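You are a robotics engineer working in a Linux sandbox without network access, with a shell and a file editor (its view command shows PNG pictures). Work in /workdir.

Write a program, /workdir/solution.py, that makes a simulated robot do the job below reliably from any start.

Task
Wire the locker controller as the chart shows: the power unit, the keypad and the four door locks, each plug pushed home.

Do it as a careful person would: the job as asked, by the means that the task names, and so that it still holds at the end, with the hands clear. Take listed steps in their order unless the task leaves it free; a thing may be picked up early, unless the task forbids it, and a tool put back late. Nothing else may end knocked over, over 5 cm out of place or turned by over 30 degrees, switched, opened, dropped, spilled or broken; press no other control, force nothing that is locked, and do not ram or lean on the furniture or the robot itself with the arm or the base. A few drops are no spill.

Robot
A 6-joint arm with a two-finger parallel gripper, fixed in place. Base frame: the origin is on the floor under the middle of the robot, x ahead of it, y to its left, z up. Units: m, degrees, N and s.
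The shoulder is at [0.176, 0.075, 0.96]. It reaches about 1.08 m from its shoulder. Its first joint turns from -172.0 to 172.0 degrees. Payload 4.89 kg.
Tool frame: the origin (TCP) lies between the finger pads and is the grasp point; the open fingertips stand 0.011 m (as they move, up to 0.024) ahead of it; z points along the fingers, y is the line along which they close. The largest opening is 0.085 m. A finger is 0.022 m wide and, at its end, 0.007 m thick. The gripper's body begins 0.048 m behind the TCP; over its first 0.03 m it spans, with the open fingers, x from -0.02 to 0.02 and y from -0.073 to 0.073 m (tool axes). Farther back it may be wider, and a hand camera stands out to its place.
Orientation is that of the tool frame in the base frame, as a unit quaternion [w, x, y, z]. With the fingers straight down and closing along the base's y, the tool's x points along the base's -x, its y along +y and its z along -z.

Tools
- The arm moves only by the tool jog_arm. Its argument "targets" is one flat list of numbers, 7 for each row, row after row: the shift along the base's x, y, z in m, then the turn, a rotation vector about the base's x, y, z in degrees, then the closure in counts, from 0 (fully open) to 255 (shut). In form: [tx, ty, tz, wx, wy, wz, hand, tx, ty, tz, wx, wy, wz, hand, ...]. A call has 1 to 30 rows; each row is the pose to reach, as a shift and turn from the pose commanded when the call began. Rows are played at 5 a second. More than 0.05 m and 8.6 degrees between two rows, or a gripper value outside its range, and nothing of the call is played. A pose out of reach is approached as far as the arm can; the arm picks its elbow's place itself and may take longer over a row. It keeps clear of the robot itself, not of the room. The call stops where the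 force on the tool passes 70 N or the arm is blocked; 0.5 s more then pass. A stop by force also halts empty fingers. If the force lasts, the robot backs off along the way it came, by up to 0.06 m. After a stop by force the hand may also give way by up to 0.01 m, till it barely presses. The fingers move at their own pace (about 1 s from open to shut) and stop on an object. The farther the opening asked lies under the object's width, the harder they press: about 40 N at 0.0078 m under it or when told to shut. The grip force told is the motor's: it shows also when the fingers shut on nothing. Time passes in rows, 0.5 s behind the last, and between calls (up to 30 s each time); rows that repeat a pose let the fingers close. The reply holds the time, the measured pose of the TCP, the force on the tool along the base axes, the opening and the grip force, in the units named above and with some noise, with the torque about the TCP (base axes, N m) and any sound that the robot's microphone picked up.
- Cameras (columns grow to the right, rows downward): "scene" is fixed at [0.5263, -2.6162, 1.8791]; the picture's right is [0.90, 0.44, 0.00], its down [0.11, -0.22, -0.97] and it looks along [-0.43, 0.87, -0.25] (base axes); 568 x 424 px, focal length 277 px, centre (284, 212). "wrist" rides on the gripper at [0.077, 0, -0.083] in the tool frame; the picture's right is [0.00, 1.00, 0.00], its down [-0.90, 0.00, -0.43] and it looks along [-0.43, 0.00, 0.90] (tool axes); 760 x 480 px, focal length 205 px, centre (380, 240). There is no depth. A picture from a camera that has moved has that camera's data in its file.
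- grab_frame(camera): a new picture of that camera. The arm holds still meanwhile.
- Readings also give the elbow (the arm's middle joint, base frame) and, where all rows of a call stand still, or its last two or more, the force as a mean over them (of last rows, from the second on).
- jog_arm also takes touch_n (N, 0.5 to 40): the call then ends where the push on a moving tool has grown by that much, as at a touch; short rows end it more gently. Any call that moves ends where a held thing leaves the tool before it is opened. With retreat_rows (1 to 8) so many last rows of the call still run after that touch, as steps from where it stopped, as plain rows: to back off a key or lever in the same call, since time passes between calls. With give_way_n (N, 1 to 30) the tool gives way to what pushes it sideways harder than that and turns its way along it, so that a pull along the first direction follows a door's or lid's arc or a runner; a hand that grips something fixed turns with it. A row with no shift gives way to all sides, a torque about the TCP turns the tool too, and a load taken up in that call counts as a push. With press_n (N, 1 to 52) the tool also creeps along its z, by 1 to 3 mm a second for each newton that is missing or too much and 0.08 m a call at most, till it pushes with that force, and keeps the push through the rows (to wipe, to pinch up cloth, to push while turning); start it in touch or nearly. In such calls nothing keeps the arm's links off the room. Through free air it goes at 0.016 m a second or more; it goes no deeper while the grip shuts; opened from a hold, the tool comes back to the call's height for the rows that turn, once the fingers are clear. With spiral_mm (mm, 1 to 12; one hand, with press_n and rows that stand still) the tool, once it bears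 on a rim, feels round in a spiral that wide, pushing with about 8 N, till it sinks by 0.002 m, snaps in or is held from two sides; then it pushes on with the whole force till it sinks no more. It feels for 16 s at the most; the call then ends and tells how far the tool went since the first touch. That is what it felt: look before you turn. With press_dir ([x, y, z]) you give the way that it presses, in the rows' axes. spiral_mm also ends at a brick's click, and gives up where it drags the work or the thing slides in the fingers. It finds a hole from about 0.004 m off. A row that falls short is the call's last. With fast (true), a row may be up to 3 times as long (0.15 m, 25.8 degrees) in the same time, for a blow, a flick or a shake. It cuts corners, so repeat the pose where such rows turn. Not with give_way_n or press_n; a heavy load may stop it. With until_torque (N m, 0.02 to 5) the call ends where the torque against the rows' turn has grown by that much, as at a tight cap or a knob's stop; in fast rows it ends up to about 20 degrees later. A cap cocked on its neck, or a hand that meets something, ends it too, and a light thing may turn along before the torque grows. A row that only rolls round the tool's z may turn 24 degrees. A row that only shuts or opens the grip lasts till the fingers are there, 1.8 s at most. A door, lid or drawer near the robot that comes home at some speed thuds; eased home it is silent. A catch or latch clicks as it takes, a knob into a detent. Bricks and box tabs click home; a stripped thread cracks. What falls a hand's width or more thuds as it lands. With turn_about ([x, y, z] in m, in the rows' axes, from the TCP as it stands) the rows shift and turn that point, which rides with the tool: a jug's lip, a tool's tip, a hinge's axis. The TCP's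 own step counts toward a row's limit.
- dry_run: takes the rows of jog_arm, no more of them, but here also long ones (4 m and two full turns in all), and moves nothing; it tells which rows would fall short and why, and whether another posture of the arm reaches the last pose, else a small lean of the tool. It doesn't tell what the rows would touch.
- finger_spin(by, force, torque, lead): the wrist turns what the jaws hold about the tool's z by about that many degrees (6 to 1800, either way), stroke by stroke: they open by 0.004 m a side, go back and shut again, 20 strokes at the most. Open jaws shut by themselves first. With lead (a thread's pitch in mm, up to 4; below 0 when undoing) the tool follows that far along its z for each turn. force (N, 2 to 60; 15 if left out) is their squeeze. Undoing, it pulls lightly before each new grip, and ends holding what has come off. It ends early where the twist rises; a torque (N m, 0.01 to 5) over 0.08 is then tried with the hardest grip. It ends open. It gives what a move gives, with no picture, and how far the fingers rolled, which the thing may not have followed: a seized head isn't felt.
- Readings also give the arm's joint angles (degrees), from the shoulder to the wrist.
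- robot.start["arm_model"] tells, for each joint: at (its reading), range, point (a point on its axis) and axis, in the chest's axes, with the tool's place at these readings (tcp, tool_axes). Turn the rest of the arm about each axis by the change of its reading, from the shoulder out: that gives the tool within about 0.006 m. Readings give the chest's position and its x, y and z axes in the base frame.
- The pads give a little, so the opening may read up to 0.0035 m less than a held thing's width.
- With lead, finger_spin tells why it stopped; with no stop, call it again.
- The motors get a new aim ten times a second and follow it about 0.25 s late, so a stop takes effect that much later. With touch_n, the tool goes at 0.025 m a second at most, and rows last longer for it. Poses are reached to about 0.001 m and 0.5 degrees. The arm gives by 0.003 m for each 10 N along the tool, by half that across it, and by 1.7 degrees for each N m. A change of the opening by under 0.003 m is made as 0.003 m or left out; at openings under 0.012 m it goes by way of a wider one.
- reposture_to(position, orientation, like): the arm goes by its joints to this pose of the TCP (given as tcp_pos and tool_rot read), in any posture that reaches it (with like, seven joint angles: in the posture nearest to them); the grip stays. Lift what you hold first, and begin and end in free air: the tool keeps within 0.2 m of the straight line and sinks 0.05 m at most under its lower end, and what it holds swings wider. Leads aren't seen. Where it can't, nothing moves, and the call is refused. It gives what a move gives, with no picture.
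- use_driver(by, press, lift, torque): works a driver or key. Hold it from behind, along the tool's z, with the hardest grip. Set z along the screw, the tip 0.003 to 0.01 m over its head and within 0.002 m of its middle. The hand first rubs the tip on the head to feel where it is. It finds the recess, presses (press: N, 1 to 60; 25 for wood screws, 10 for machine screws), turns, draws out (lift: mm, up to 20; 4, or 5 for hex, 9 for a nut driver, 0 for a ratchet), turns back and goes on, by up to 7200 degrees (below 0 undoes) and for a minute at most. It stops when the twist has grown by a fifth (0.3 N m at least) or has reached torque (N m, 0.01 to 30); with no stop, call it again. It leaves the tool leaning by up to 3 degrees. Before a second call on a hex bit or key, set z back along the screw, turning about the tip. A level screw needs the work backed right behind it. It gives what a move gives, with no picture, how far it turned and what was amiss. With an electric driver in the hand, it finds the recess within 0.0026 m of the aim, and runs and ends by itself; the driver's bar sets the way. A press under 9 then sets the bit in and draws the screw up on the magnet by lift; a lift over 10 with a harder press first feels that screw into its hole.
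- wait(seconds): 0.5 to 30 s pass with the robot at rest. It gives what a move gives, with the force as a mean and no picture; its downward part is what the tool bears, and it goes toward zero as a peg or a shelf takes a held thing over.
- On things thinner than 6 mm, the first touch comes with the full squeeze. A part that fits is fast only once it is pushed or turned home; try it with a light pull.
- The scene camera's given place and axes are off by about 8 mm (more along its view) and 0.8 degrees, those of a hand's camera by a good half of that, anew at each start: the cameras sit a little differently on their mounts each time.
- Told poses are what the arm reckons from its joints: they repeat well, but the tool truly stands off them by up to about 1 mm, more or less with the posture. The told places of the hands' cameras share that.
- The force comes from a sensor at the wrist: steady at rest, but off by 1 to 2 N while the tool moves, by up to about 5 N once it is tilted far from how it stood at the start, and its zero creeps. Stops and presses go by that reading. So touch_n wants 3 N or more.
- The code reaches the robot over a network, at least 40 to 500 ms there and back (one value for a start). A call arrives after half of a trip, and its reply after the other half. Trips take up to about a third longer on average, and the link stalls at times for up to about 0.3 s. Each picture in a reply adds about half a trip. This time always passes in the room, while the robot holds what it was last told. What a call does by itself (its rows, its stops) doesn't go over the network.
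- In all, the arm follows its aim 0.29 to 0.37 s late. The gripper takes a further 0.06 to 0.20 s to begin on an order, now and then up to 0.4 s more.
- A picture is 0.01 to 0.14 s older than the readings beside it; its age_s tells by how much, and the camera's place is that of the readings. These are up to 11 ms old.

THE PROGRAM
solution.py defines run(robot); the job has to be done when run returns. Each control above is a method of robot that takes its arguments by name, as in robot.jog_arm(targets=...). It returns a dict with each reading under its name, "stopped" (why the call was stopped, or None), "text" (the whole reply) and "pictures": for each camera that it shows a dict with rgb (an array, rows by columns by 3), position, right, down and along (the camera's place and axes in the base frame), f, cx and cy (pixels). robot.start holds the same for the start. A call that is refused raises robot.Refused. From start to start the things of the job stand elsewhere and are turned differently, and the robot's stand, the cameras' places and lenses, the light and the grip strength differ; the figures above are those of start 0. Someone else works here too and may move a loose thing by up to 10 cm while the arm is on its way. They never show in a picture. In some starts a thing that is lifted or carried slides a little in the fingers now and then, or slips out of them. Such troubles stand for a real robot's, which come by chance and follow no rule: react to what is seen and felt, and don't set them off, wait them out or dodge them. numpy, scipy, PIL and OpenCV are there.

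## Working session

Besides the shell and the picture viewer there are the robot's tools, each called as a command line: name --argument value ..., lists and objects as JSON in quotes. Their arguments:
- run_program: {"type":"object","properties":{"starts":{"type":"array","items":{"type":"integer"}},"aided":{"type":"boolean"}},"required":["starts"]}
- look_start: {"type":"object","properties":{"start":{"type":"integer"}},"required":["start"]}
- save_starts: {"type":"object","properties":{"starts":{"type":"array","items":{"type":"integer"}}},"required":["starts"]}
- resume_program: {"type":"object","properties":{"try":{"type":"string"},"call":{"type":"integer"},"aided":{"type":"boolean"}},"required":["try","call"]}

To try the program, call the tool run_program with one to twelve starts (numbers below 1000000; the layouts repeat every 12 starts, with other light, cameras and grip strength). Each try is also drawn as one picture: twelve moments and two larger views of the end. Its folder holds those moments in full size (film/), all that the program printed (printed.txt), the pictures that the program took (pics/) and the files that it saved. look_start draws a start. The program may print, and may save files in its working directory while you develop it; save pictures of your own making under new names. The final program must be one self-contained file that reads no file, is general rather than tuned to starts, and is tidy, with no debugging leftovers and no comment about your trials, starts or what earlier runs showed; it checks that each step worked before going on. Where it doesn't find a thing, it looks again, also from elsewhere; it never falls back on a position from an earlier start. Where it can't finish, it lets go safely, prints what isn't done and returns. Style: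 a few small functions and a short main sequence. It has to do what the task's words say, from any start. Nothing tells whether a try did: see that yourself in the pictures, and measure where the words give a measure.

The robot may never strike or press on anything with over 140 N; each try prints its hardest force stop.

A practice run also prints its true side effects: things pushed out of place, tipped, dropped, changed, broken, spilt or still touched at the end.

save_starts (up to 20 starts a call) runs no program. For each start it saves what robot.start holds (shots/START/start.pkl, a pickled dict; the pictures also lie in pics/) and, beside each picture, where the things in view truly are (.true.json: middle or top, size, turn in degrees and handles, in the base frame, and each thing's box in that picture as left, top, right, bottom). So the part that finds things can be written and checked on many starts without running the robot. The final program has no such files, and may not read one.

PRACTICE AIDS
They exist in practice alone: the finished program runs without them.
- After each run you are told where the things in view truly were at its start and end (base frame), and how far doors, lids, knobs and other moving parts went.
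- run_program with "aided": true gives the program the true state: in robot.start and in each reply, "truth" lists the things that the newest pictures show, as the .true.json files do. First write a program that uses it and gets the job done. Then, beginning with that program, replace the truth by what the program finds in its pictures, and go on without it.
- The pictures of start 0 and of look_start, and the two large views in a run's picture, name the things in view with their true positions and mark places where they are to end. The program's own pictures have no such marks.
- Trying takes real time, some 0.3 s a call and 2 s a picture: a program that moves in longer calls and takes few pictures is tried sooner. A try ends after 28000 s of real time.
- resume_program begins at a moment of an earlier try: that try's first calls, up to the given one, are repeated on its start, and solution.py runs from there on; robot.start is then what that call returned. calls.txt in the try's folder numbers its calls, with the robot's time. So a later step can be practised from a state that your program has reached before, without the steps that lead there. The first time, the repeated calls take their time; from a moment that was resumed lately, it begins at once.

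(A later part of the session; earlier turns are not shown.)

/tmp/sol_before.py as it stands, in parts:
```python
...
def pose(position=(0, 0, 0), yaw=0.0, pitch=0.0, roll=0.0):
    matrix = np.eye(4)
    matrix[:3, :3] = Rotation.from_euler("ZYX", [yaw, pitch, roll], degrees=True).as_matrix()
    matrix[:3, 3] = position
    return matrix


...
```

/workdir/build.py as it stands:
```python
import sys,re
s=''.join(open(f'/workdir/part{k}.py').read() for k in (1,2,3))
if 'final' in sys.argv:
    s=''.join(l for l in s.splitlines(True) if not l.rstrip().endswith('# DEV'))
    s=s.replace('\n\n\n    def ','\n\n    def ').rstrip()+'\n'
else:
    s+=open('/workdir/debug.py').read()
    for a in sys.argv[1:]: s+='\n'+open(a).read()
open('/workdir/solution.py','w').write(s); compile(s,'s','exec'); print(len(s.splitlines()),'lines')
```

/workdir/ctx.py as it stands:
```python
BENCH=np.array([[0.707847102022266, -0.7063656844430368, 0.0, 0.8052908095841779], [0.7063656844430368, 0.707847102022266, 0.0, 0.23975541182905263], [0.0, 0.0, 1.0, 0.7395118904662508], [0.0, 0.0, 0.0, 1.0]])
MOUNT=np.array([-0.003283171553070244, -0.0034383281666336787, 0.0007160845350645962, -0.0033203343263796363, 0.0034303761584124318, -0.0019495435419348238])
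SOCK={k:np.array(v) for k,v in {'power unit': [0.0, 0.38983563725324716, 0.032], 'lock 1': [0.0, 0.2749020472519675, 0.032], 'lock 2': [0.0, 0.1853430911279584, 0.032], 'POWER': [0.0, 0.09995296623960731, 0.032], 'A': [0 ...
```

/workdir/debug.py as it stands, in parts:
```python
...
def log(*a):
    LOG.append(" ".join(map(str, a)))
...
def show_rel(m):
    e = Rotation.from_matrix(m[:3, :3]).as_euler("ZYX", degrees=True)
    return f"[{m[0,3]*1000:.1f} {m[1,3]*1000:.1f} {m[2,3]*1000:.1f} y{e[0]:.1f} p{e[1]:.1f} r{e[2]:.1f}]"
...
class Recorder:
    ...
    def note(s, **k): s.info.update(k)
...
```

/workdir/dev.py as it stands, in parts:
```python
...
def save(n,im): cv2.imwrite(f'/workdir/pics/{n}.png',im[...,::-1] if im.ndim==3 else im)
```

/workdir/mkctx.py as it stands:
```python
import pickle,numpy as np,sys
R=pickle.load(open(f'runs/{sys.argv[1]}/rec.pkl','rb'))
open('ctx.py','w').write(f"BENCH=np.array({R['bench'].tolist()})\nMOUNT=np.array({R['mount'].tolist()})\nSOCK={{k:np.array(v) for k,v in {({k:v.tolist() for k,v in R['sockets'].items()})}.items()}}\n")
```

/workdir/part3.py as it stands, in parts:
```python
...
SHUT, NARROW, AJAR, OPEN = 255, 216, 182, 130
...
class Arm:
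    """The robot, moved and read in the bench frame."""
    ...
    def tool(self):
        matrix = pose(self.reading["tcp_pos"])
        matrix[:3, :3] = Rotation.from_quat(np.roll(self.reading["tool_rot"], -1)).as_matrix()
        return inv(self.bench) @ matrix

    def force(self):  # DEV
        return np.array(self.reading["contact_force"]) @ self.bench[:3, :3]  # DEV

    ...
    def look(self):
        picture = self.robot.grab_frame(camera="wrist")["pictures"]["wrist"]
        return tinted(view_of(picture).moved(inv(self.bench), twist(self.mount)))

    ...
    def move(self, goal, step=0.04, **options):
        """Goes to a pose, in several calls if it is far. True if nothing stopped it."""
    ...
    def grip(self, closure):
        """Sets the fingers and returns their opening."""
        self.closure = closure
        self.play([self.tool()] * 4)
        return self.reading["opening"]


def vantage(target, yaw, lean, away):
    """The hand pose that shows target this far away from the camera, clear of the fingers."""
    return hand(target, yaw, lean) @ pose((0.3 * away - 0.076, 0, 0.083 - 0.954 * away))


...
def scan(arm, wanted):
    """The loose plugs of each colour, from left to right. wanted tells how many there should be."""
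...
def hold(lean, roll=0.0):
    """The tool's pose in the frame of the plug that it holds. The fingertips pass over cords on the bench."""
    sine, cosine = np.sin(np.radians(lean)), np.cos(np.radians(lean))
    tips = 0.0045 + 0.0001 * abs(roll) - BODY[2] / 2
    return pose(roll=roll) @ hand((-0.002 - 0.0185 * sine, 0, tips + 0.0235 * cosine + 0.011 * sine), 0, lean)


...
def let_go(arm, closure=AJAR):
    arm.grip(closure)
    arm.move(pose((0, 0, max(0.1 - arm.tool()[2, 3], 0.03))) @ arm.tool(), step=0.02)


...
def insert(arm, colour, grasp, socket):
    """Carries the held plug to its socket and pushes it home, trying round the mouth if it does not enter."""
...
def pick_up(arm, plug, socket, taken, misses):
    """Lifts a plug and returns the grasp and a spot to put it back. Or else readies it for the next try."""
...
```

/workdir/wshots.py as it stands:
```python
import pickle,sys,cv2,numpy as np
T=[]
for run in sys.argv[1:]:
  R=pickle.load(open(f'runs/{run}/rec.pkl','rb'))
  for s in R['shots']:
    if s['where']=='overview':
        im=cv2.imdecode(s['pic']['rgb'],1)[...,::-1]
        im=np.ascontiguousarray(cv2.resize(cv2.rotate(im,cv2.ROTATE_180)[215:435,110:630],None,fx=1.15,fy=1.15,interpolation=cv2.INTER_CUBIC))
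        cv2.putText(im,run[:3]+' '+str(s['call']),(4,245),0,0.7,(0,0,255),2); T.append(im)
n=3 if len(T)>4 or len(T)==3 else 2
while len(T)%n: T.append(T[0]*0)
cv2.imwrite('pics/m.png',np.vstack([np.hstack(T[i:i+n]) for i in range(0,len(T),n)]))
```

run_program --starts '[202,204,207,209]' --aided true

```text
start 202: the program ran to its end; ended at 770 s after 371 calls; force stops 0; side effects: none; picture: runs/046_start202/film.png
truly, at the start (base frame, m): black lead middle [0.549, 0.37, 0.743]; black plug middle [0.42, 0.503, 0.747], turned 44.0 degrees; black plug middle [0.677, 0.235, 0.747], turned -136.0 degrees; white lead middle [0.842, -0.005, 0.743]; white plug middle [0.722, 0.135, 0.747], turned 40.0 degrees; red lead middle [0.492, 0.305, 0.743]; red plug middle [0.359, 0.438, 0.747], turned 45.0 degrees; red plug middle [0.623, 0.172, 0.747], turned -135.0 degrees; yellow lead middle [0.401, 0.214, 0.743]; yellow plug middle [0.271, 0.35, 0.747], turned 43.0 degrees; yellow plug middle [0.528, 0.077, 0.747], turned -137.0 degrees; green plug middle [0.736, -0.008, 0.747], turned 57.0 degrees; blue lead middle [0.816, -0.072, 0.743]; blue plug middle [0.707, 0.08, 0.747], turned 35.0 degrees; blue plug middle [0.924, -0.226, 0.747], turned -145.0 degrees
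truly, at the end (base frame, m): black lead middle [0.549, 0.37, 0.743]; black plug middle [0.677, 0.235, 0.747], turned -136.0 degrees; white lead middle [0.887, -0.037, 0.749]; white plug middle [0.832, 0.123, 0.772], turned -41.0 degrees; white plug middle [0.985, -0.194, 0.747], turned -151.0 degrees; red lead middle [0.548, 0.24, 0.743]; red plug middle [0.69, 0.118, 0.747], turned -133.0 degrees; yellow lead middle [0.401, 0.214, 0.743]; yellow plug middle [0.528, 0.077, 0.747], turned -137.0 degrees; green lead middle [0.928, -0.076, 0.746]; green plug middle [0.759, -0.003, 0.749], turned 65.0 degrees; green plug middle [1.051, -0.211, 0.747], turned -128.0 degrees; blue lead middle [0.816, -0.073, 0.743]; blue plug middle [0.707, 0.08, 0.747], turned 34.0 degrees; blue plug middle [0.924, -0.226, 0.747], turned -145.0 degrees
failures 0
Not done: no plug is home in power unit, lock 1, lock 2, POWER, A, B, C, D, lock 3, lock 4, keypad.

start 204: the program ran to its end; ended at 766 s after 361 calls; force stops 0; side effects: none; picture: runs/046_start204/film.png
truly, at the start (base frame, m): black lead middle [0.532, 0.328, 0.743]; black plug middle [0.406, 0.464, 0.747], turned 43.0 degrees; black plug middle [0.657, 0.19, 0.747], turned -137.0 degrees; white lead middle [0.9, -0.049, 0.743]; white plug middle [0.747, 0.056, 0.747], turned 55.0 degrees; white plug middle [1.052, -0.156, 0.747], turned -125.0 degrees; red lead middle [0.49, 0.295, 0.743]; red plug middle [0.368, 0.438, 0.747], turned 43.0 degrees; red plug middle [0.624, 0.164, 0.747], turned -137.0 degrees; yellow lead middle [0.639, 0.191, 0.743]; yellow plug middle [0.483, 0.295, 0.747], turned 56.0 degrees; yellow plug middle [0.794, 0.085, 0.747], turned -124.0 degrees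; green lead middle [0.755, -0.088, 0.745]; green plug middle [0.641, 0.061, 0.747], turned 34.0 degrees; green plug middle [0.852, -0.249, 0.747], turned -146.0 degrees; blue lead middle [0.85, -0.154, 0.743]
truly, at the end (base frame, m): black lead middle [0.532, 0.328, 0.743]; black plug middle [0.657, 0.19, 0.747], turned -137.0 degrees; white lead middle [0.912, -0.077, 0.75]; white plug middle [0.867, 0.087, 0.772], turned -41.0 degrees; white plug middle [1.023, -0.225, 0.748], turned -136.0 degrees; red lead middle [0.459, 0.22, 0.747]; red plug middle [0.625, 0.165, 0.747], turned -119.0 degrees; yellow lead middle [0.64, 0.191, 0.743]; yellow plug middle [0.794, 0.085, 0.747], turned -124.0 degrees; green lead middle [0.755, -0.088, 0.745]; green plug middle [0.641, 0.061, 0.747], turned 34.0 degrees; green plug middle [0.852, -0.249, 0.747], turned -146.0 degrees; blue lead middle [0.85, -0.154, 0.743]; blue plug middle [0.704, -0.036, 0.747], turned 51.0 degrees; blue plug middle [0.994, -0.273, 0.747], turned -129.0 degrees; wiring chart middle [1.027, 0.341, 0.873], turned -36.0 degrees
failures 0
Not done: no plug is home in power unit, lock 1, lock 2, POWER, A, B, C, D, lock 3, lock 4, keypad.

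start 207: the program ran to its end; ended at 801 s after 354 calls; force stops 0; side effects: none; picture: runs/046_start207/film.png
truly, at the start (base frame, m): black lead middle [0.607, 0.348, 0.743]; black plug middle [0.498, 0.497, 0.747], turned 36.0 degrees; black plug middle [0.715, 0.196, 0.747], turned -144.0 degrees; white lead middle [0.858, 0.116, 0.743]; white plug middle [0.728, 0.248, 0.747], turned 44.0 degrees; red lead middle [0.536, 0.273, 0.743]; red plug middle [0.426, 0.425, 0.747], turned 35.0 degrees; red plug middle [0.643, 0.119, 0.747], turned -145.0 degrees; yellow lead middle [0.465, 0.325, 0.743]; yellow plug middle [0.373, 0.488, 0.747], turned 31.0 degrees; yellow plug middle [0.566, 0.167, 0.747], turned -149.0 degrees; green plug middle [0.799, 0.12, 0.747], turned 35.0 degrees; blue lead middle [0.883, -0.107, 0.743]; wiring chart middle [0.887, 0.504, 0.873], turned -34.0 degrees
truly, at the end (base frame, m): black lead middle [0.607, 0.348, 0.743]; black plug middle [0.715, 0.196, 0.747], turned -144.0 degrees; white lead middle [0.915, -0.003, 0.75]; white plug middle [0.867, 0.158, 0.772], turned -41.0 degrees; white plug middle [1.036, -0.142, 0.748], turned -130.0 degrees; red lead middle [0.536, 0.273, 0.743]; red plug middle [0.643, 0.119, 0.747], turned -145.0 degrees; yellow lead middle [0.508, 0.281, 0.744]; yellow plug middle [0.617, 0.128, 0.747], turned -146.0 degrees; green lead middle [0.908, -0.034, 0.743]; green plug middle [0.799, 0.12, 0.747], turned 35.0 degrees; green plug middle [1.015, -0.189, 0.747], turned -145.0 degrees; blue lead middle [0.883, -0.107, 0.743]; blue plug middle [0.79, 0.056, 0.747], turned 29.0 degrees; blue plug middle [0.973, -0.271, 0.747], turned -151.0 degrees
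failures 0
Not done: no plug is home in power unit, lock 1, lock 2, POWER, A, B, C, D, lock 3, lock 4, keypad.

start 209: the program ran to its end; ended at 794 s after 368 calls; force stops 0; side effects: none; picture: runs/046_start209/film.png
truly, at the start (base frame, m): black lead middle [0.577, 0.275, 0.743]; black plug middle [0.434, 0.392, 0.747], turned 50.0 degrees; black plug middle [0.72, 0.155, 0.747], turned -130.0 degrees; white lead middle [0.784, 0.062, 0.743]; white plug middle [0.63, 0.16, 0.747], turned 62.0 degrees; white plug middle [0.934, -0.045, 0.747], turned -125.0 degrees; red lead middle [0.418, 0.283, 0.743]; red plug middle [0.555, 0.156, 0.747], turned -133.0 degrees; yellow lead middle [0.393, 0.217, 0.743]; yellow plug middle [0.267, 0.356, 0.747], turned 42.0 degrees; yellow plug middle [0.517, 0.077, 0.747], turned -138.0 degrees; green lead middle [0.857, -0.027, 0.743]; green plug middle [0.7, 0.067, 0.747], turned 65.0 degrees; green plug middle [1.012, -0.128, 0.747], turned -122.0 degrees; blue lead middle [0.663, -0.018, 0.743]; blue plug middle [0.539, 0.123, 0.747], turned 41.0 degrees
truly, at the end (base frame, m): black lead middle [0.577, 0.275, 0.743]; black plug middle [0.72, 0.155, 0.747], turned -130.0 degrees; white lead middle [0.84, -0.006, 0.752]; white plug middle [0.796, 0.158, 0.772], turned -41.0 degrees; white plug middle [0.952, -0.153, 0.747], turned -136.0 degrees; red lead middle [0.51, 0.27, 0.743]; red plug middle [0.628, 0.124, 0.747], turned -140.0 degrees; yellow lead middle [0.393, 0.217, 0.743]; yellow plug middle [0.517, 0.077, 0.747], turned -138.0 degrees; green lead middle [0.845, -0.025, 0.743]; green plug middle [0.689, 0.074, 0.747], turned 60.0 degrees; green plug middle [1.005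, -0.12, 0.747], turned -118.0 degrees; blue lead middle [0.663, -0.018, 0.743]; blue plug middle [0.539, 0.123, 0.747], turned 41.0 degrees; blue plug middle [0.786, -0.159, 0.747], turned -139.0 degrees
failures 0
Not done: no plug is home in power unit, lock 1, lock 2, POWER, A, B, C, D, lock 3, lock 4, keypad.
```

```bash
cd /workdir && for s in 202 204 207 209; do echo == $s; grep -E "^# |both|lifted|flip at|heard" runs/046_start$s/log.txt | sed -E 's/both (.*\)).*truth/\1/' | tr '\n' ' ' | sed 's/# /\n/g' | cut -c1-200; echo; done; python3 wshots.py 046_start207 046_start204
```

```text
== 202

flip lock 1 0 False   red(-126,454,90d s0.73) [1.0 -0.2 0.1 y-0 t90]   lifted 0.0158   flip at [361.1 -0.3 -0.2 y-0.2 p-0.3 r-0.1] [ 1.3  0.8 -0.8] 
flip lock 1 1 False   red(-146,369,100d s0.78) [1.0 0.3 0.1 y0 t90]   lifted 0.0158   flip at [361.8 -0.1 0.1 y-0.1 p0.4 r-0.1] [ 1.6  0.8 -0.5] 
flip lock 1 2 False   red(-157,371,100d s0.65) [-0.0 0.0 1.1 y63 t90]   lifted 0.0148   flip at [361.0 0.4 0.1 y-0.0 p0.1 r-0.0] [ 1.8  1.1 -0.4] 
flip lock 1 3 False   red(-151,369,97d s0.75) [1.0 0.0 1.1 y180 t90]   lifted 0.0158   flip at [361.2 -0.3 -0.2 y0.2 p-0.0 r-0.1] [ 1.3  1.1 -0.7] 
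flip lock 1 4 False   red(-159,363,98d s0.67) [-0.0 -0.5 1.1 y-90 t89]   lifted 0.0148   flip at [361.2 0.2 -0.1 y0.1 p0.1 r0.1] [ 1.6  0.6 -0.6] 
seat KEYS   white(-84,-14,85d s0.90) [0.1 -0.8 0.1 y-0 t90]   lifted 0.0158 
flip keypad 0 True   white(-114,-386,-97d s0.88) [-0.4 1.1 0.1 y1 t90]   lifted 0.0158   flip at [367.1 -0.2 -0.5 y0.1 p0.2 r0.1] [ 1.7  4.1 -1.5] 
flip keypad 1 True   white(-125,-433,-99d s0.88) [-0.0 0.6 0.1 y0 t90]   lifted 0.0158   flip at [365.9 -0.1 -1.1 y0.2 p-0.1 r0.0] [ 1.4  4.  -1.6] 
flip keypad 2 True   white(-119,-434,-98d s0.90) [-0.1 1.1 0.1 y0 t90]   lifted 0.0158   flip at [366.2 0.4 -0.4 y-0.2 p-0.1 r0.1] [ 1.3  3.9 -1.9] 
flip keypad 3 True   white(-129,-432,-103d s0.89) [-0.3 1.2 0.1 y1 t90]   lifted 0.0158   flip at [366.8 0.1 -1.0 y0.0 p0.0 r0.2] [ 0.5  4.2 -1. ] 
flip keypad 4 True   white(-119,-435,-100d s0.88) [-0.3 0.9 0.1 y1 t90]   lifted 0.0158   flip at [366.8 0.4 -0.9 y0.1 p-0.0 r-0.0] [ 1.3  4.4 -1.2] 

== 204

flip lock 1 0 False   red(-121,497,88d s0.75) [0.6 -0.4 0.6 y-0 t90]   lifted 0.0159   flip at [317.7 14.5 0.4 y57.6 p0.1 r0.1] [-1.3  4.5  0.1] 
flip lock 1 1 False   red(-157,385,-45d s0.55) [-0.4 1.4 2.6 y2 t90]   lifted 0.0148   flip at [320.9 15.9 -0.2 y63.6 p0.2 r-0.0] [-1.2  4.2  0.2] 
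flip lock 1 2 False   red(-184,369,-51d s0.54) [0.6 1.4 2.6 y3 t90]   lifted 0.0148   flip at [319.1 14.2 0.4 y59.7 p0.2 r0.3] [-0.9  4.6  0. ] 
flip lock 1 3 False   red(-174,378,-49d s0.53) [-0.5 0.7 2.6 y2 t90]   lifted 0.0151   flip at [319.7 15.1 0.6 y60.8 p0.1 r0.5] [-0.9  4.9  1. ] 
flip lock 1 4 False   red(-182,363,-57d s0.51) [-0.7 1.3 3.6 y3 t90]   lifted 0.0148   flip at [322.8 17.8 -0.9 y68.0 p-0.0 r0.3] [-0.9  4.9  0.1] 
seat KEYS   white(-122,-39,100d s0.91) [0.8 -0.3 0.6 y-0 t90]   lifted 0.0159 
flip keypad 0 True   white(-55,-406,-72d s0.83) [0.3 0.7 0.6 y0 t90]   lifted 0.0159   flip at [365.5 0.4 -0.9 y-0.3 p-0.1 r-0.0] [ 3.6  1.3 -3.3] 
flip keypad 1 True   white(-119,-427,-87d s0.84) [0.6 0.4 0.6 y1 t90]   lifted 0.0159   flip at [365.0 0.7 -1.7 y-0.1 p0.2 r0.2] [ 3.7  1.6 -3.6] 
flip keypad 2 True   white(-129,-431,-94d s0.85) [-0.4 -0.3 1.6 y1 t90]   lifted 0.0159   flip at [366.1 0.6 -1.7 y-0.3 p0.1 r0.1] [ 3.7  1.8 -3.5] 
flip keypad 3 True   white(-131,-432,-97d s0.84) [-0.6 0.2 1.6 y1 t90]   lifted 0.0159   flip at [365.8 0.7 -1.8 y0.2 p0.3 r-0.1] [ 4.   1.8 -2.9] 
flip keypad 4 True   white(-128,-434,-94d s0.86) [-0.5 0.1 1.6 y0 t90]   lifted 0.0159   flip at [365.8 0.6 -0.7 y0.2 p-0.1 r-0.1] [ 3.4  1.7 -3.4] 

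== 207

flip lock 1 0 False   yellow(-132,480,76d s0.85) [-0.1 -0.8 -0.4 y-0 t90]   lifted 0.016   flip at [420.0 0.0 -0.1 y0.2 p0.1 r-0.1] [ 0.4  1.1 -0.8] 
flip lock 1 1 False   yellow(-166,427,94d s0.85) [0.4 -0.7 -0.4 y0 t90]   lifted 0.016   flip at [420.1 -0.8 -0.2 y0.2 p-0.2 r0.1] [ 0.8  0.7 -0.3] 
flip lock 1 2 False   yellow(-167,425,97d s0.85) [-0.1 -0.7 -0.4 y0 t90]   lifted 0.016   flip at [419.6 0.1 -0.1 y-0.1 p-0.2 r0.1] [ 0.8  1.1 -0.8] 
flip lock 1 3 False   yellow(-166,422,97d s0.85) [-0.3 -0.5 -0.4 y-1 t90]   lifted 0.016   flip at [420.1 0.0 0.1 y-0.1 p0.1 r-0.0] [ 0.9  0.8 -0.3] 
flip lock 1 4 False   yellow(-158,423,93d s0.85) [0.1 -0.9 -0.4 y-1 t90] 
seat KEYS   white(-50,61,89d s0.91) [-0.1 -1.1 -0.4 y-0 t90]   lifted 0.016 
flip keypad 0 True   white(-45,-348,-44d s0.79) [1.2 0.2 -0.4 y-0 t90]   lifted 0.016   flip at [365.4 0.3 -0.6 y-0.0 p-0.0 r-0.2] [ 2.2  3.7 -0.5] 
flip keypad 1 True   white(-107,-428,-82d s0.85) [0.9 0.2 -0.4 y1 t90]   lifted 0.016   flip at [366.8 0.5 -0.4 y-0.2 p-0.0 r0.2] [ 1.9  4.  -0.7] 
flip keypad 2 True   white(-101,-431,-79d s0.85) [0.7 0.5 -0.4 y0 t90]   lifted 0.016   flip at [366.1 -0.1 -0.3 y-0.1 p0.1 r0.3] [ 1.7  3.5 -0.6] 
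flip keypad 3 True   white(-117,-431,-91d s0.86) [0.0 0.5 0.6 y0 t90]   lifted 0.016   flip at [366.0 0.1 0.0 y-0.1 p-0.2 r-0.4] [ 2.2  3.6 -0.6] 
flip keypad 4 True   white(-113,-432,-88d s0.86) [0.5 0.8 0.6 y0 t90]   lifted 0.016   flip at [367.4 0.2 -0.5 y-0.1 p0.2 r-0.1] [ 2.1  4.  -1.3] 

== 209

flip lock 1 0 False   red(-203,440,93d s0.73) [0.9 -0.0 -0.8 y-1 t90]   lifted 0.016   flip at [356.5 -0.2 -0.3 y0.4 p0.3 r-0.0] [3.7 3.8 3.8] 
flip lock 1 1 False   red(-136,367,91d s0.73) [0.4 -0.0 -0.8 y-1 t90]   lifted 0.016   flip at [356.7 0.1 -0.3 y0.1 p0.2 r0.1] [4.2 3.3 3.6] 
flip lock 1 2 False   red(-138,366,91d s0.72) [1.0 -0.3 -0.8 y0 t90]   lifted 0.016   flip at [356.8 -0.2 -0.1 y0.2 p0.1 r-0.2] [3.5 4.2 3.1] 
flip lock 1 3 False   red(-140,366,93d s0.72) [1.7 0.3 -0.8 y-0 t90]   lifted 0.016   flip at [356.2 0.1 0.3 y-0.2 p0.4 r-0.1] [4.1 3.5 3.5] 
flip lock 1 4 False   red(-139,367,93d s0.72) [1.3 0.5 -0.8 y0 t90]   lifted 0.016   flip at [356.1 -0.2 -0.1 y0.3 p-0.0 r0.2] [4.  3.7 3.9] 
seat KEYS   white(-131,18,108d s0.88) [0.5 0.3 -0.8 y-0 t90]   lifted 0.016 
flip keypad 0 True   white(-54,-373,-58d s0.90) [-0.1 0.4 -0.8 y1 t90]   lifted 0.016   flip at [365.3 0.1 -0.1 y0.2 p0.1 r-0.0] [2.8 4.5 1.9] 
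flip keypad 1 True   white(-131,-423,-89d s0.89) [0.2 0.7 -0.8 y-0 t90]   lifted 0.016   flip at [365.5 1.0 0.2 y0.3 p0.1 r0.1] [3.  3.7 1.6] 
flip keypad 2 True   white(-135,-427,-94d s0.88) [0.2 -0.2 -0.8 y-0 t90]   lifted 0.016   flip at [366.5 0.7 0.2 y-0.1 p0.5 r-0.1] [2.8 5.1 1.8] 
flip keypad 3 True   white(-117,-429,-85d s0.88) [0.0 -0.3 -0.8 y0 t90]   lifted 0.016   flip at [367.1 0.6 0.3 y0.3 p0.1 r-0.2] [2.5 4.5 1.4] 
flip keypad 4 True   white(-132,-432,-94d s0.88) [-0.1 0.7 -0.8 y0 t90]   lifted 0.016   flip at [366.6 0.4 0.3 y0.4 p0.2 r0.1] [2.  5.  1.5] 
```

View /workdir/pics/m.png

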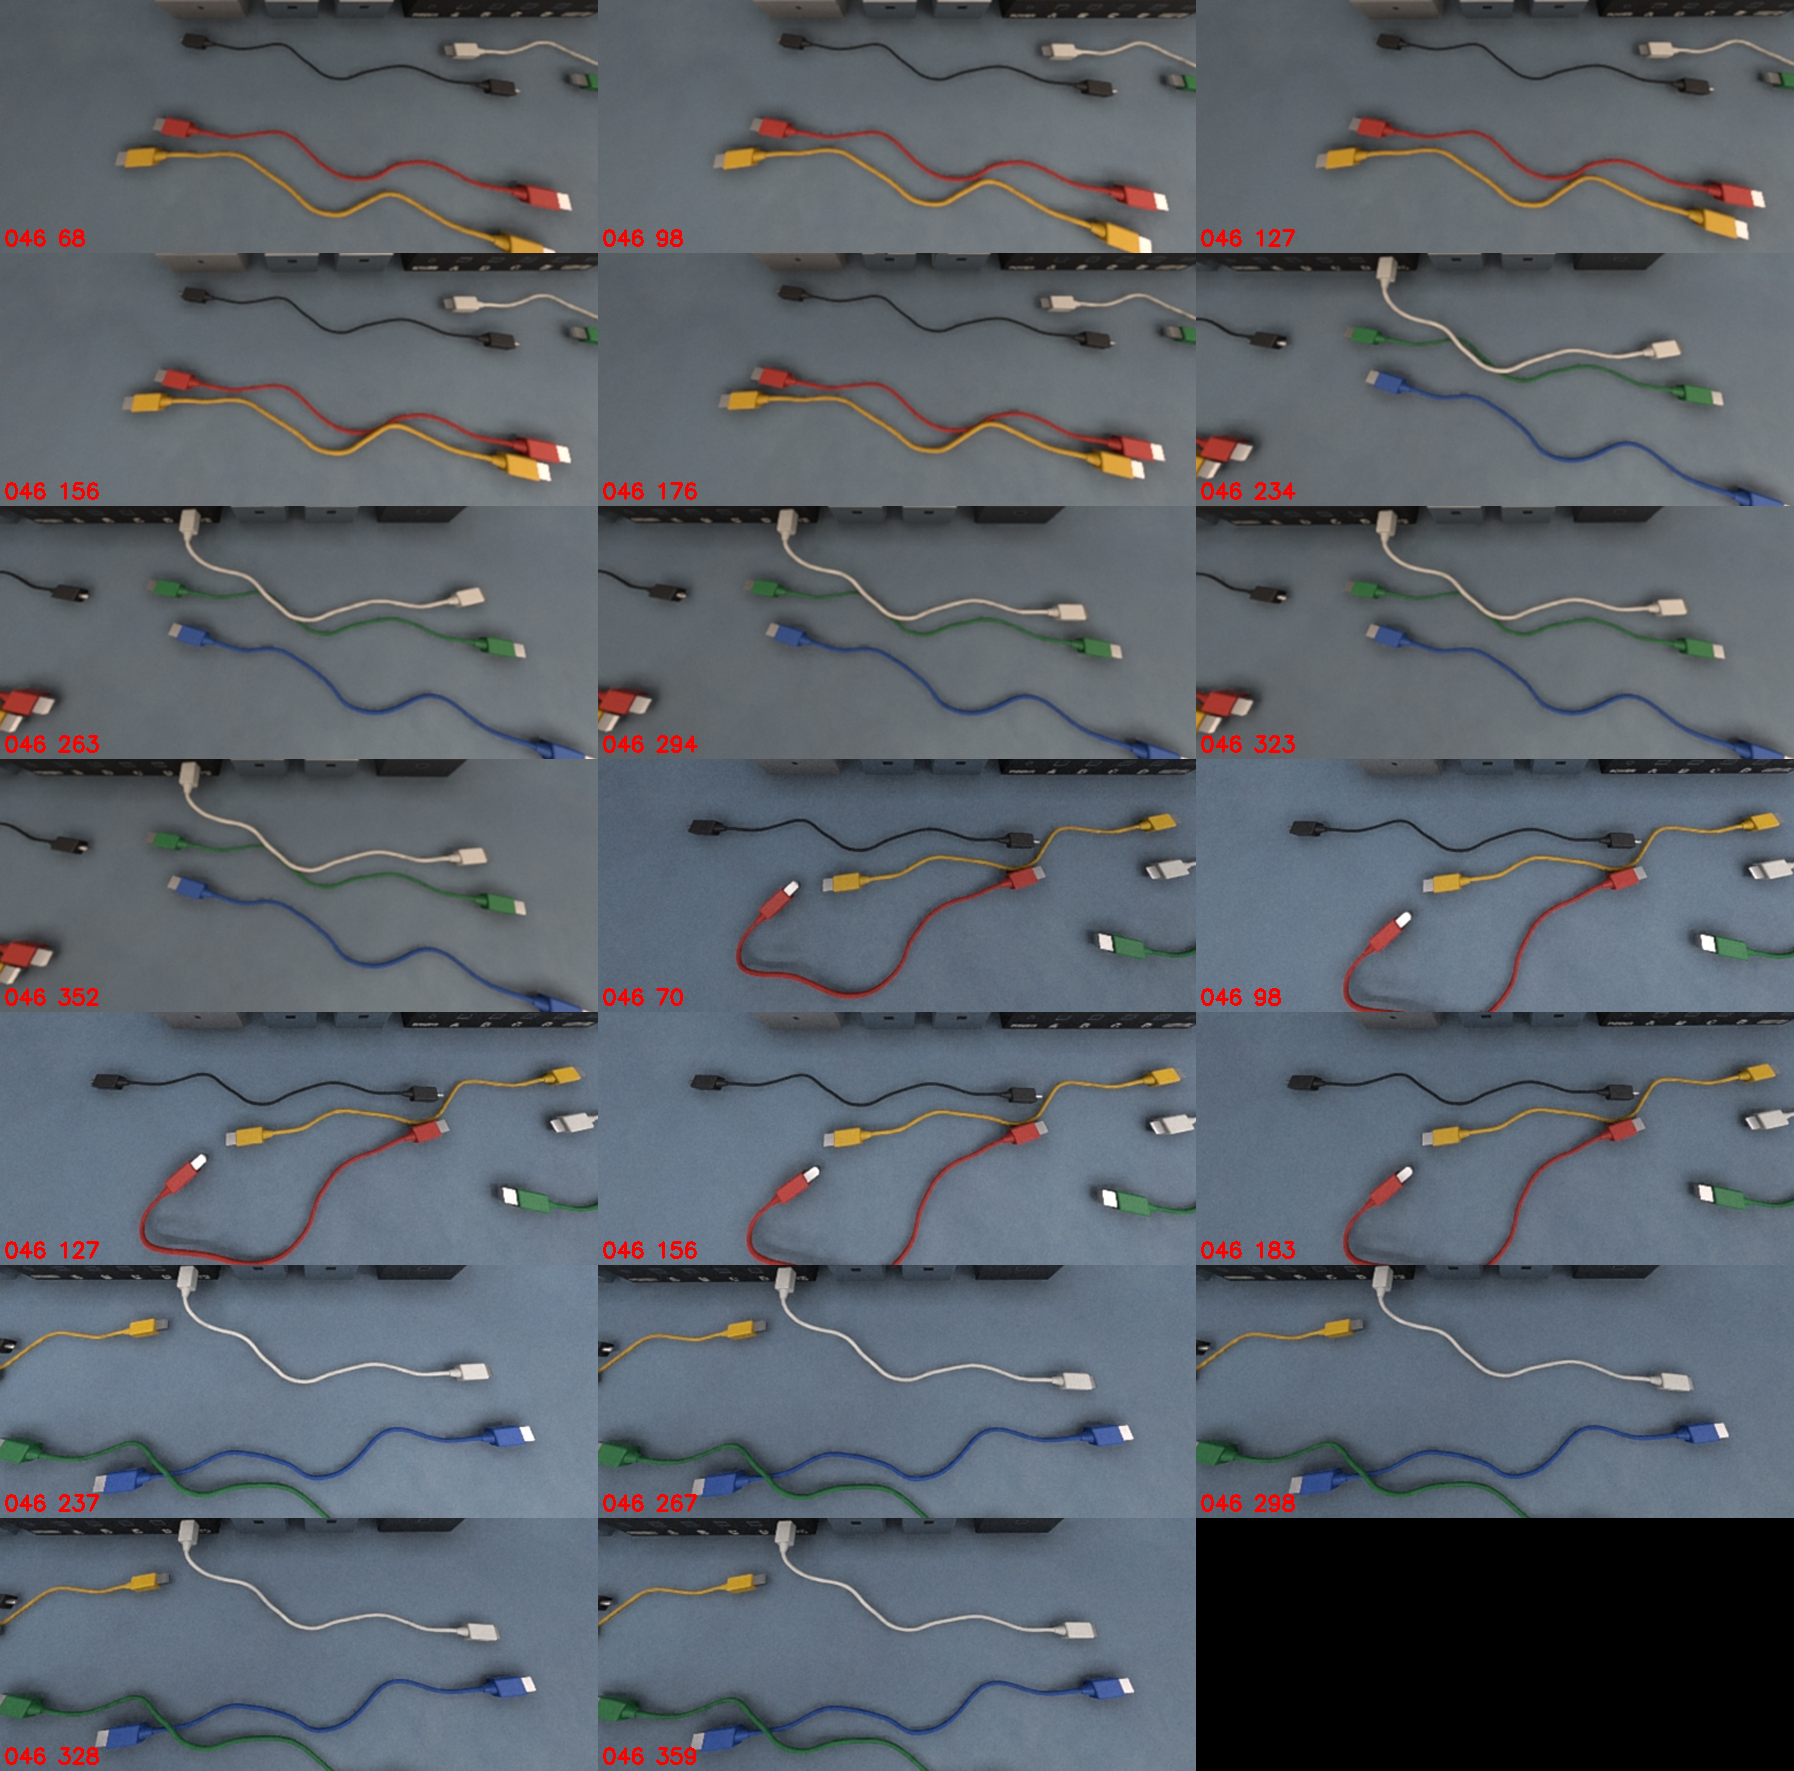

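```bash
cd /workdir && python3 mkctx.py 045_start207 && cat > x10.py <<'EOF'
def flip(arm, anchor, side, roll, grasp, height=0.06):
    way = pose((-0.04, anchor[1], height), 110 * side)
    grasp = pose(roll=-side * roll) @ grasp
    if arm.move(way @ pose((0.28, 0, 0)) @ grasp, touch_n=12):
        arm.move(way @ pose((0.42, 0, 0)) @ grasp, step=0.002, touch_n=3.5)
    log("  flip at", roll, show_rel(inv(way) @ arm.tool() @ inv(grasp)), arm.force().round(1))
    arm.look()
    arm.grip(OPEN)
    arm.move(arm.tool() @ inv(grasp) @ pose((0.04, 0, 0)) @ hold(10))

def overview(arm, y):
    arm.move(vantage((-0.06, y, 0), 0, 0, 0.26))
    arm.look()

def run(robot):
    robot = Recorder(robot)
    arm = Arm(robot); arm.bench, arm.mount = BENCH, MOUNT
    colour, name, other = CASE
    side = np.sign(SOCK[name][1] - SOCK[other][1])
    mid = SOCK[other][1] + 0.17 * side
    try:
        robot.note(bench=arm.bench, mount=arm.mount, sockets=SOCK)
        overview(arm, mid)
        for roll in (0, 0, -35, 35, 75, 0):
            found = scan(arm, {colour: 1})[colour]
            log("# flip", name, roll)
            held = pick_up(arm, found[0], SOCK[name], [], 1)
            if held:
                if arm.reading["opening"] > 0.0156:
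                    log("  home", insert(arm, colour, held[0], SOCK[name])); let_go(arm); overview(arm, mid); break
                flip(arm, SOCK[other], side, roll, held[0])
                let_go(arm, OPEN)
            overview(arm, mid)
    finally:
        robot.save()
EOF
echo 'CASE=("white","keypad","KEYS")' >> ctx.py; python3 build.py ctx.py x10.py; grep -n "" runs/045_start207/calls.txt | sed -n '670,684p' | cut -c1-120
```

```text
1098 lines
670:670 1617.5 s jog_arm
671:671 1617.6 s grab_frame
672:672 1622.5 s jog_arm
673:673 1624.9 s jog_arm
674:674 1626.9 s jog_arm
675:675 1628.7 s jog_arm
676:676 1630.3 s jog_arm
677:677 1630.4 s grab_frame
678:678 1633.8 s jog_arm
679:679 1633.9 s grab_frame
680:680 1637.0 s jog_arm
681:681 1637.1 s grab_frame
682:682 1640.9 s jog_arm
683:683 1641.0 s grab_frame
684:684 1645.6 s jog_arm
```

resume_program --try "045_start207" --call 683 --aided true

```text
start 207: the program ran to its end; ended at 1775 s after 63 calls; force stops 0; side effects: none; picture: runs/047_start207/film.png
truly, at the start (base frame, m): black lead middle [0.607, 0.348, 0.743]; black plug middle [0.498, 0.497, 0.747], turned 36.0 degrees; black plug middle [0.715, 0.196, 0.747], turned -144.0 degrees; white lead middle [0.858, 0.116, 0.743]; white plug middle [0.728, 0.248, 0.747], turned 44.0 degrees; red lead middle [0.536, 0.273, 0.743]; red plug middle [0.426, 0.425, 0.747], turned 35.0 degrees; red plug middle [0.643, 0.119, 0.747], turned -145.0 degrees; yellow lead middle [0.465, 0.325, 0.743]; yellow plug middle [0.373, 0.488, 0.747], turned 31.0 degrees; yellow plug middle [0.566, 0.167, 0.747], turned -149.0 degrees; green plug middle [0.799, 0.12, 0.747], turned 35.0 degrees; blue lead middle [0.883, -0.107, 0.743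]; wiring chart middle [0.887, 0.504, 0.873], turned -34.0 degrees
truly, at the end (base frame, m): black lead middle [0.581, 0.361, 0.758]; black plug middle [0.725, 0.301, 0.772], turned -45.0 degrees; white lead middle [0.933, 0.008, 0.768]; white plug middle [0.867, 0.158, 0.772], turned 139.0 degrees; white plug middle [1.072, -0.046, 0.772], turned 135.0 degrees; red lead middle [0.696, 0.218, 0.757]; red plug middle [0.666, 0.362, 0.772], turned -45.0 degrees; red plug middle [0.84, 0.189, 0.772], turned -45.0 degrees; yellow lead middle [0.637, 0.28, 0.756]; yellow plug middle [0.783, 0.246, 0.772], turned -45.0 degrees; green lead middle [0.785, 0.129, 0.754]; green plug middle [0.755, 0.274, 0.772], turned -45.0 degrees; green plug middle [0.928, 0.101, 0.772], turned -45.0 degrees; blue lead middle [0.846, 0.072, 0.759]; blue plug middle [0.811, 0.217, 0.772], turned -45.0 degrees; blue plug middle [0.992, 0.037, 0.772], turned -45.0 degrees
failures 0
```

```bash
cd /workdir && cat runs/047_start207/log.txt | cut -c1-170; python3 wshots.py 047_start207; python3 mkctx.py 045_start200; echo 'CASE=("white","KEYS","keypad")' >> ctx.py; python3 build.py ctx.py x10.py
```

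```text
# flip keypad 0
  plan [ 2.1 46.   0. ]
  look ['white(-156,-426,-94d s0.76)'] ['white(-157,-427,-94d s0.66)', 'white(-311,-598,-109d s0.41)']
  both white(-157,-425,-94d s0.78) [-157.0 -424.7 0.0 y-94.4 p0.0 r0.0] 0.01 truth [0.5 0.1 2.1 y-179 t90]
  plan [ 2.1 46.   0. ]
  take [-0.3 0.3 -0.0 y0.3 p-0.0 r0.2]
  width 0.0147 [0.2 0.4 0.2]
  lifted 0.0147
   stopped: stopped in row 11: the force on the tool changed by as much as was asked; the commanded pose now lie [ 1.2  2.9 -0.6] {'touch_n': 3.5} call 24
  flip at 0 [366.3 0.1 0.7 y-0.1 p-0.2 r-0.2] [ 1.2  2.9 -0.6]
# flip keypad 0
  plan [ 2.1 46.   0. ]
  look ['white(-159,-418,-94d s0.86)'] ['white(-160,-418,-97d s0.79)']
  both white(-160,-417,-97d s0.86) [-159.6 -417.3 0.0 y-96.6 p0.0 r0.0] 0.0 truth [0.9 -0.0 1.1 y-179 t94]
  plan [ 2.1 46.   0. ]
  take [-0.2 -0.6 0.4 y0.1 p-0.0 r0.0]
  width 0.016 [ 0.1 -0.1 -0.1]
  lifted 0.016
  standoff 0 0.016 truth [0.6 0.1 1.6 y179 t94] [  0.784 -64.398]
  push [-4.0 -0.5 -1.2 y0.1 p0.4 r-0.1] [-0.7  0.1 -1. ]  22
  push [1.5 -0.6 -1.4 y0.2 p1.0 r0.4] [-1.5 -0.5 -1.6]  snap 40
  push [2.2 -0.6 -1.4 y0.1 p1.1 r0.5] [-0.4  0.8 -1.5]  snap 40
  home True
1098 lines
```

resume_program --try "045_start200" --call 1075 --aided true

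```text
start 200: the program ran to its end; ended at 2732 s after 174 calls; force stops 0; side effects: none; picture: runs/048_start200/film.png
truly, at the start (base frame, m): black lead middle [0.819, -0.228, 0.743]; black plug middle [0.695, -0.366, 0.747], turned 138.0 degrees; white lead middle [0.411, -0.606, 0.743]; white plug middle [0.568, -0.507, 0.747], turned -58.0 degrees; white plug middle [0.253, -0.702, 0.747], turned 122.0 degrees; red lead middle [0.72, -0.297, 0.743]; red plug middle [0.592, -0.435, 0.747], turned 138.0 degrees; yellow lead middle [0.734, -0.114, 0.743]; yellow plug middle [0.871, 0.014, 0.747], turned -47.0 degrees; yellow plug middle [0.596, -0.24, 0.747], turned 133.0 degrees; green lead middle [0.39, -0.474, 0.744]; green plug middle [0.477, -0.307, 0.747], turned -25.0 degrees; green plug middle [0.272, -0.617, 0.747], turned 133.0 degrees; blue lead middle [0.373, -0.436, 0.743]; blue plug middle [0.538, -0.347, 0.747], turned -60.0 degrees
truly, at the end (base frame, m): black lead middle [0.749, -0.263, 0.76]; black plug middle [0.69, -0.407, 0.772], turned -135.0 degrees; white lead middle [0.388, -0.587, 0.753]; white plug middle [0.449, -0.415, 0.748], turned -38.0 degrees; white plug middle [0.344, -0.752, 0.772], turned -139.0 degrees; red lead middle [0.605, -0.382, 0.757]; red plug middle [0.751, -0.348, 0.772], turned -134.0 degrees; red plug middle [0.578, -0.521, 0.772], turned -136.0 degrees; yellow lead middle [0.666, -0.342, 0.773]; yellow plug middle [0.635, -0.464, 0.772], turned -137.0 degrees; green lead middle [0.476, -0.54, 0.769]; green plug middle [0.606, -0.492, 0.772], turned -136.0 degrees; green plug middle [0.426, -0.673, 0.772], turned -136.0 degrees; blue lead middle [0.538, -0.461, 0.761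]; blue plug middle [0.663, -0.436, 0.772], turned -136.0 degrees; blue plug middle [0.489, -0.61, 0.772], turned -135.0 degrees
failures 0
```

```bash
cd /workdir && grep -E "^# |both|lifted|flip at|heard|home" runs/048_start200/log.txt | cut -c1-170; python3 wshots.py 047_start207 048_start200
```

```text
# flip KEYS 0
  both white(-168,-72,87d s0.85) [-168.4 -71.8 0.0 y87.1 p0.0 r0.0] 0.0 truth [-0.8 0.8 2.5 y1 t90]
  lifted 0.0153
  flip at 0 [366.7 -0.1 -0.7 y0.0 p0.2 r-0.2] [ 1.  -4.  -0.1]
# flip KEYS 0
  both white(-188,-81,112d s0.82) [-187.7 -81.3 0.0 y111.9 p0.0 r0.0] 0.0 truth [-0.6 -0.3 1.5 y0 t90]
  lifted 0.0147
  flip at 0 [365.5 0.1 -0.5 y-0.4 p-0.1 r-0.1] [ 1.1 -2.9  0. ]
# flip KEYS -35
  both white(-182,-78,111d s0.82) [-182.0 -77.7 0.0 y111.1 p0.0 r0.0] 0.0 truth [-1.4 -0.0 1.5 y-0 t90]
  lifted 0.0147
  flip at -35 [366.3 0.1 0.0 y-0.3 p0.1 r-0.2] [ 1.8 -2.  -0.7]
# flip KEYS 35
  both white(-195,-83,115d s0.79) [-194.5 -83.4 0.0 y115.2 p0.0 r0.0] 0.0 truth [0.0 -0.3 1.5 y-0 t90]
  lifted 0.0153
  flip at 35 [366.3 -0.6 0.6 y-0.3 p0.1 r-0.0] [-0.1 -4.4  0.2]
# flip KEYS 75
  both white(-174,-72,106d s0.84) [-174.2 -72.4 0.0 y106.3 p0.0 r0.0] 0.0 truth [-1.7 -0.1 1.5 y-0 t90]
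  lifted 0.0147
  flip at 75 [367.6 0.4 -0.4 y-0.3 p-0.3 r0.2] [-1.1 -4.7 -0.4]
# flip KEYS 0
  both white(-154,-65,95d s0.87) [-153.6 -64.7 0.0 y95.3 p0.0 r0.0] 0.0 truth [-0.8 0.2 1.5 y-0 t90]
  lifted 0.0147
  flip at 0 [367.1 -0.0 -0.6 y0.2 p0.3 r0.1] [ 1.5 -3.3 -0.5]
```

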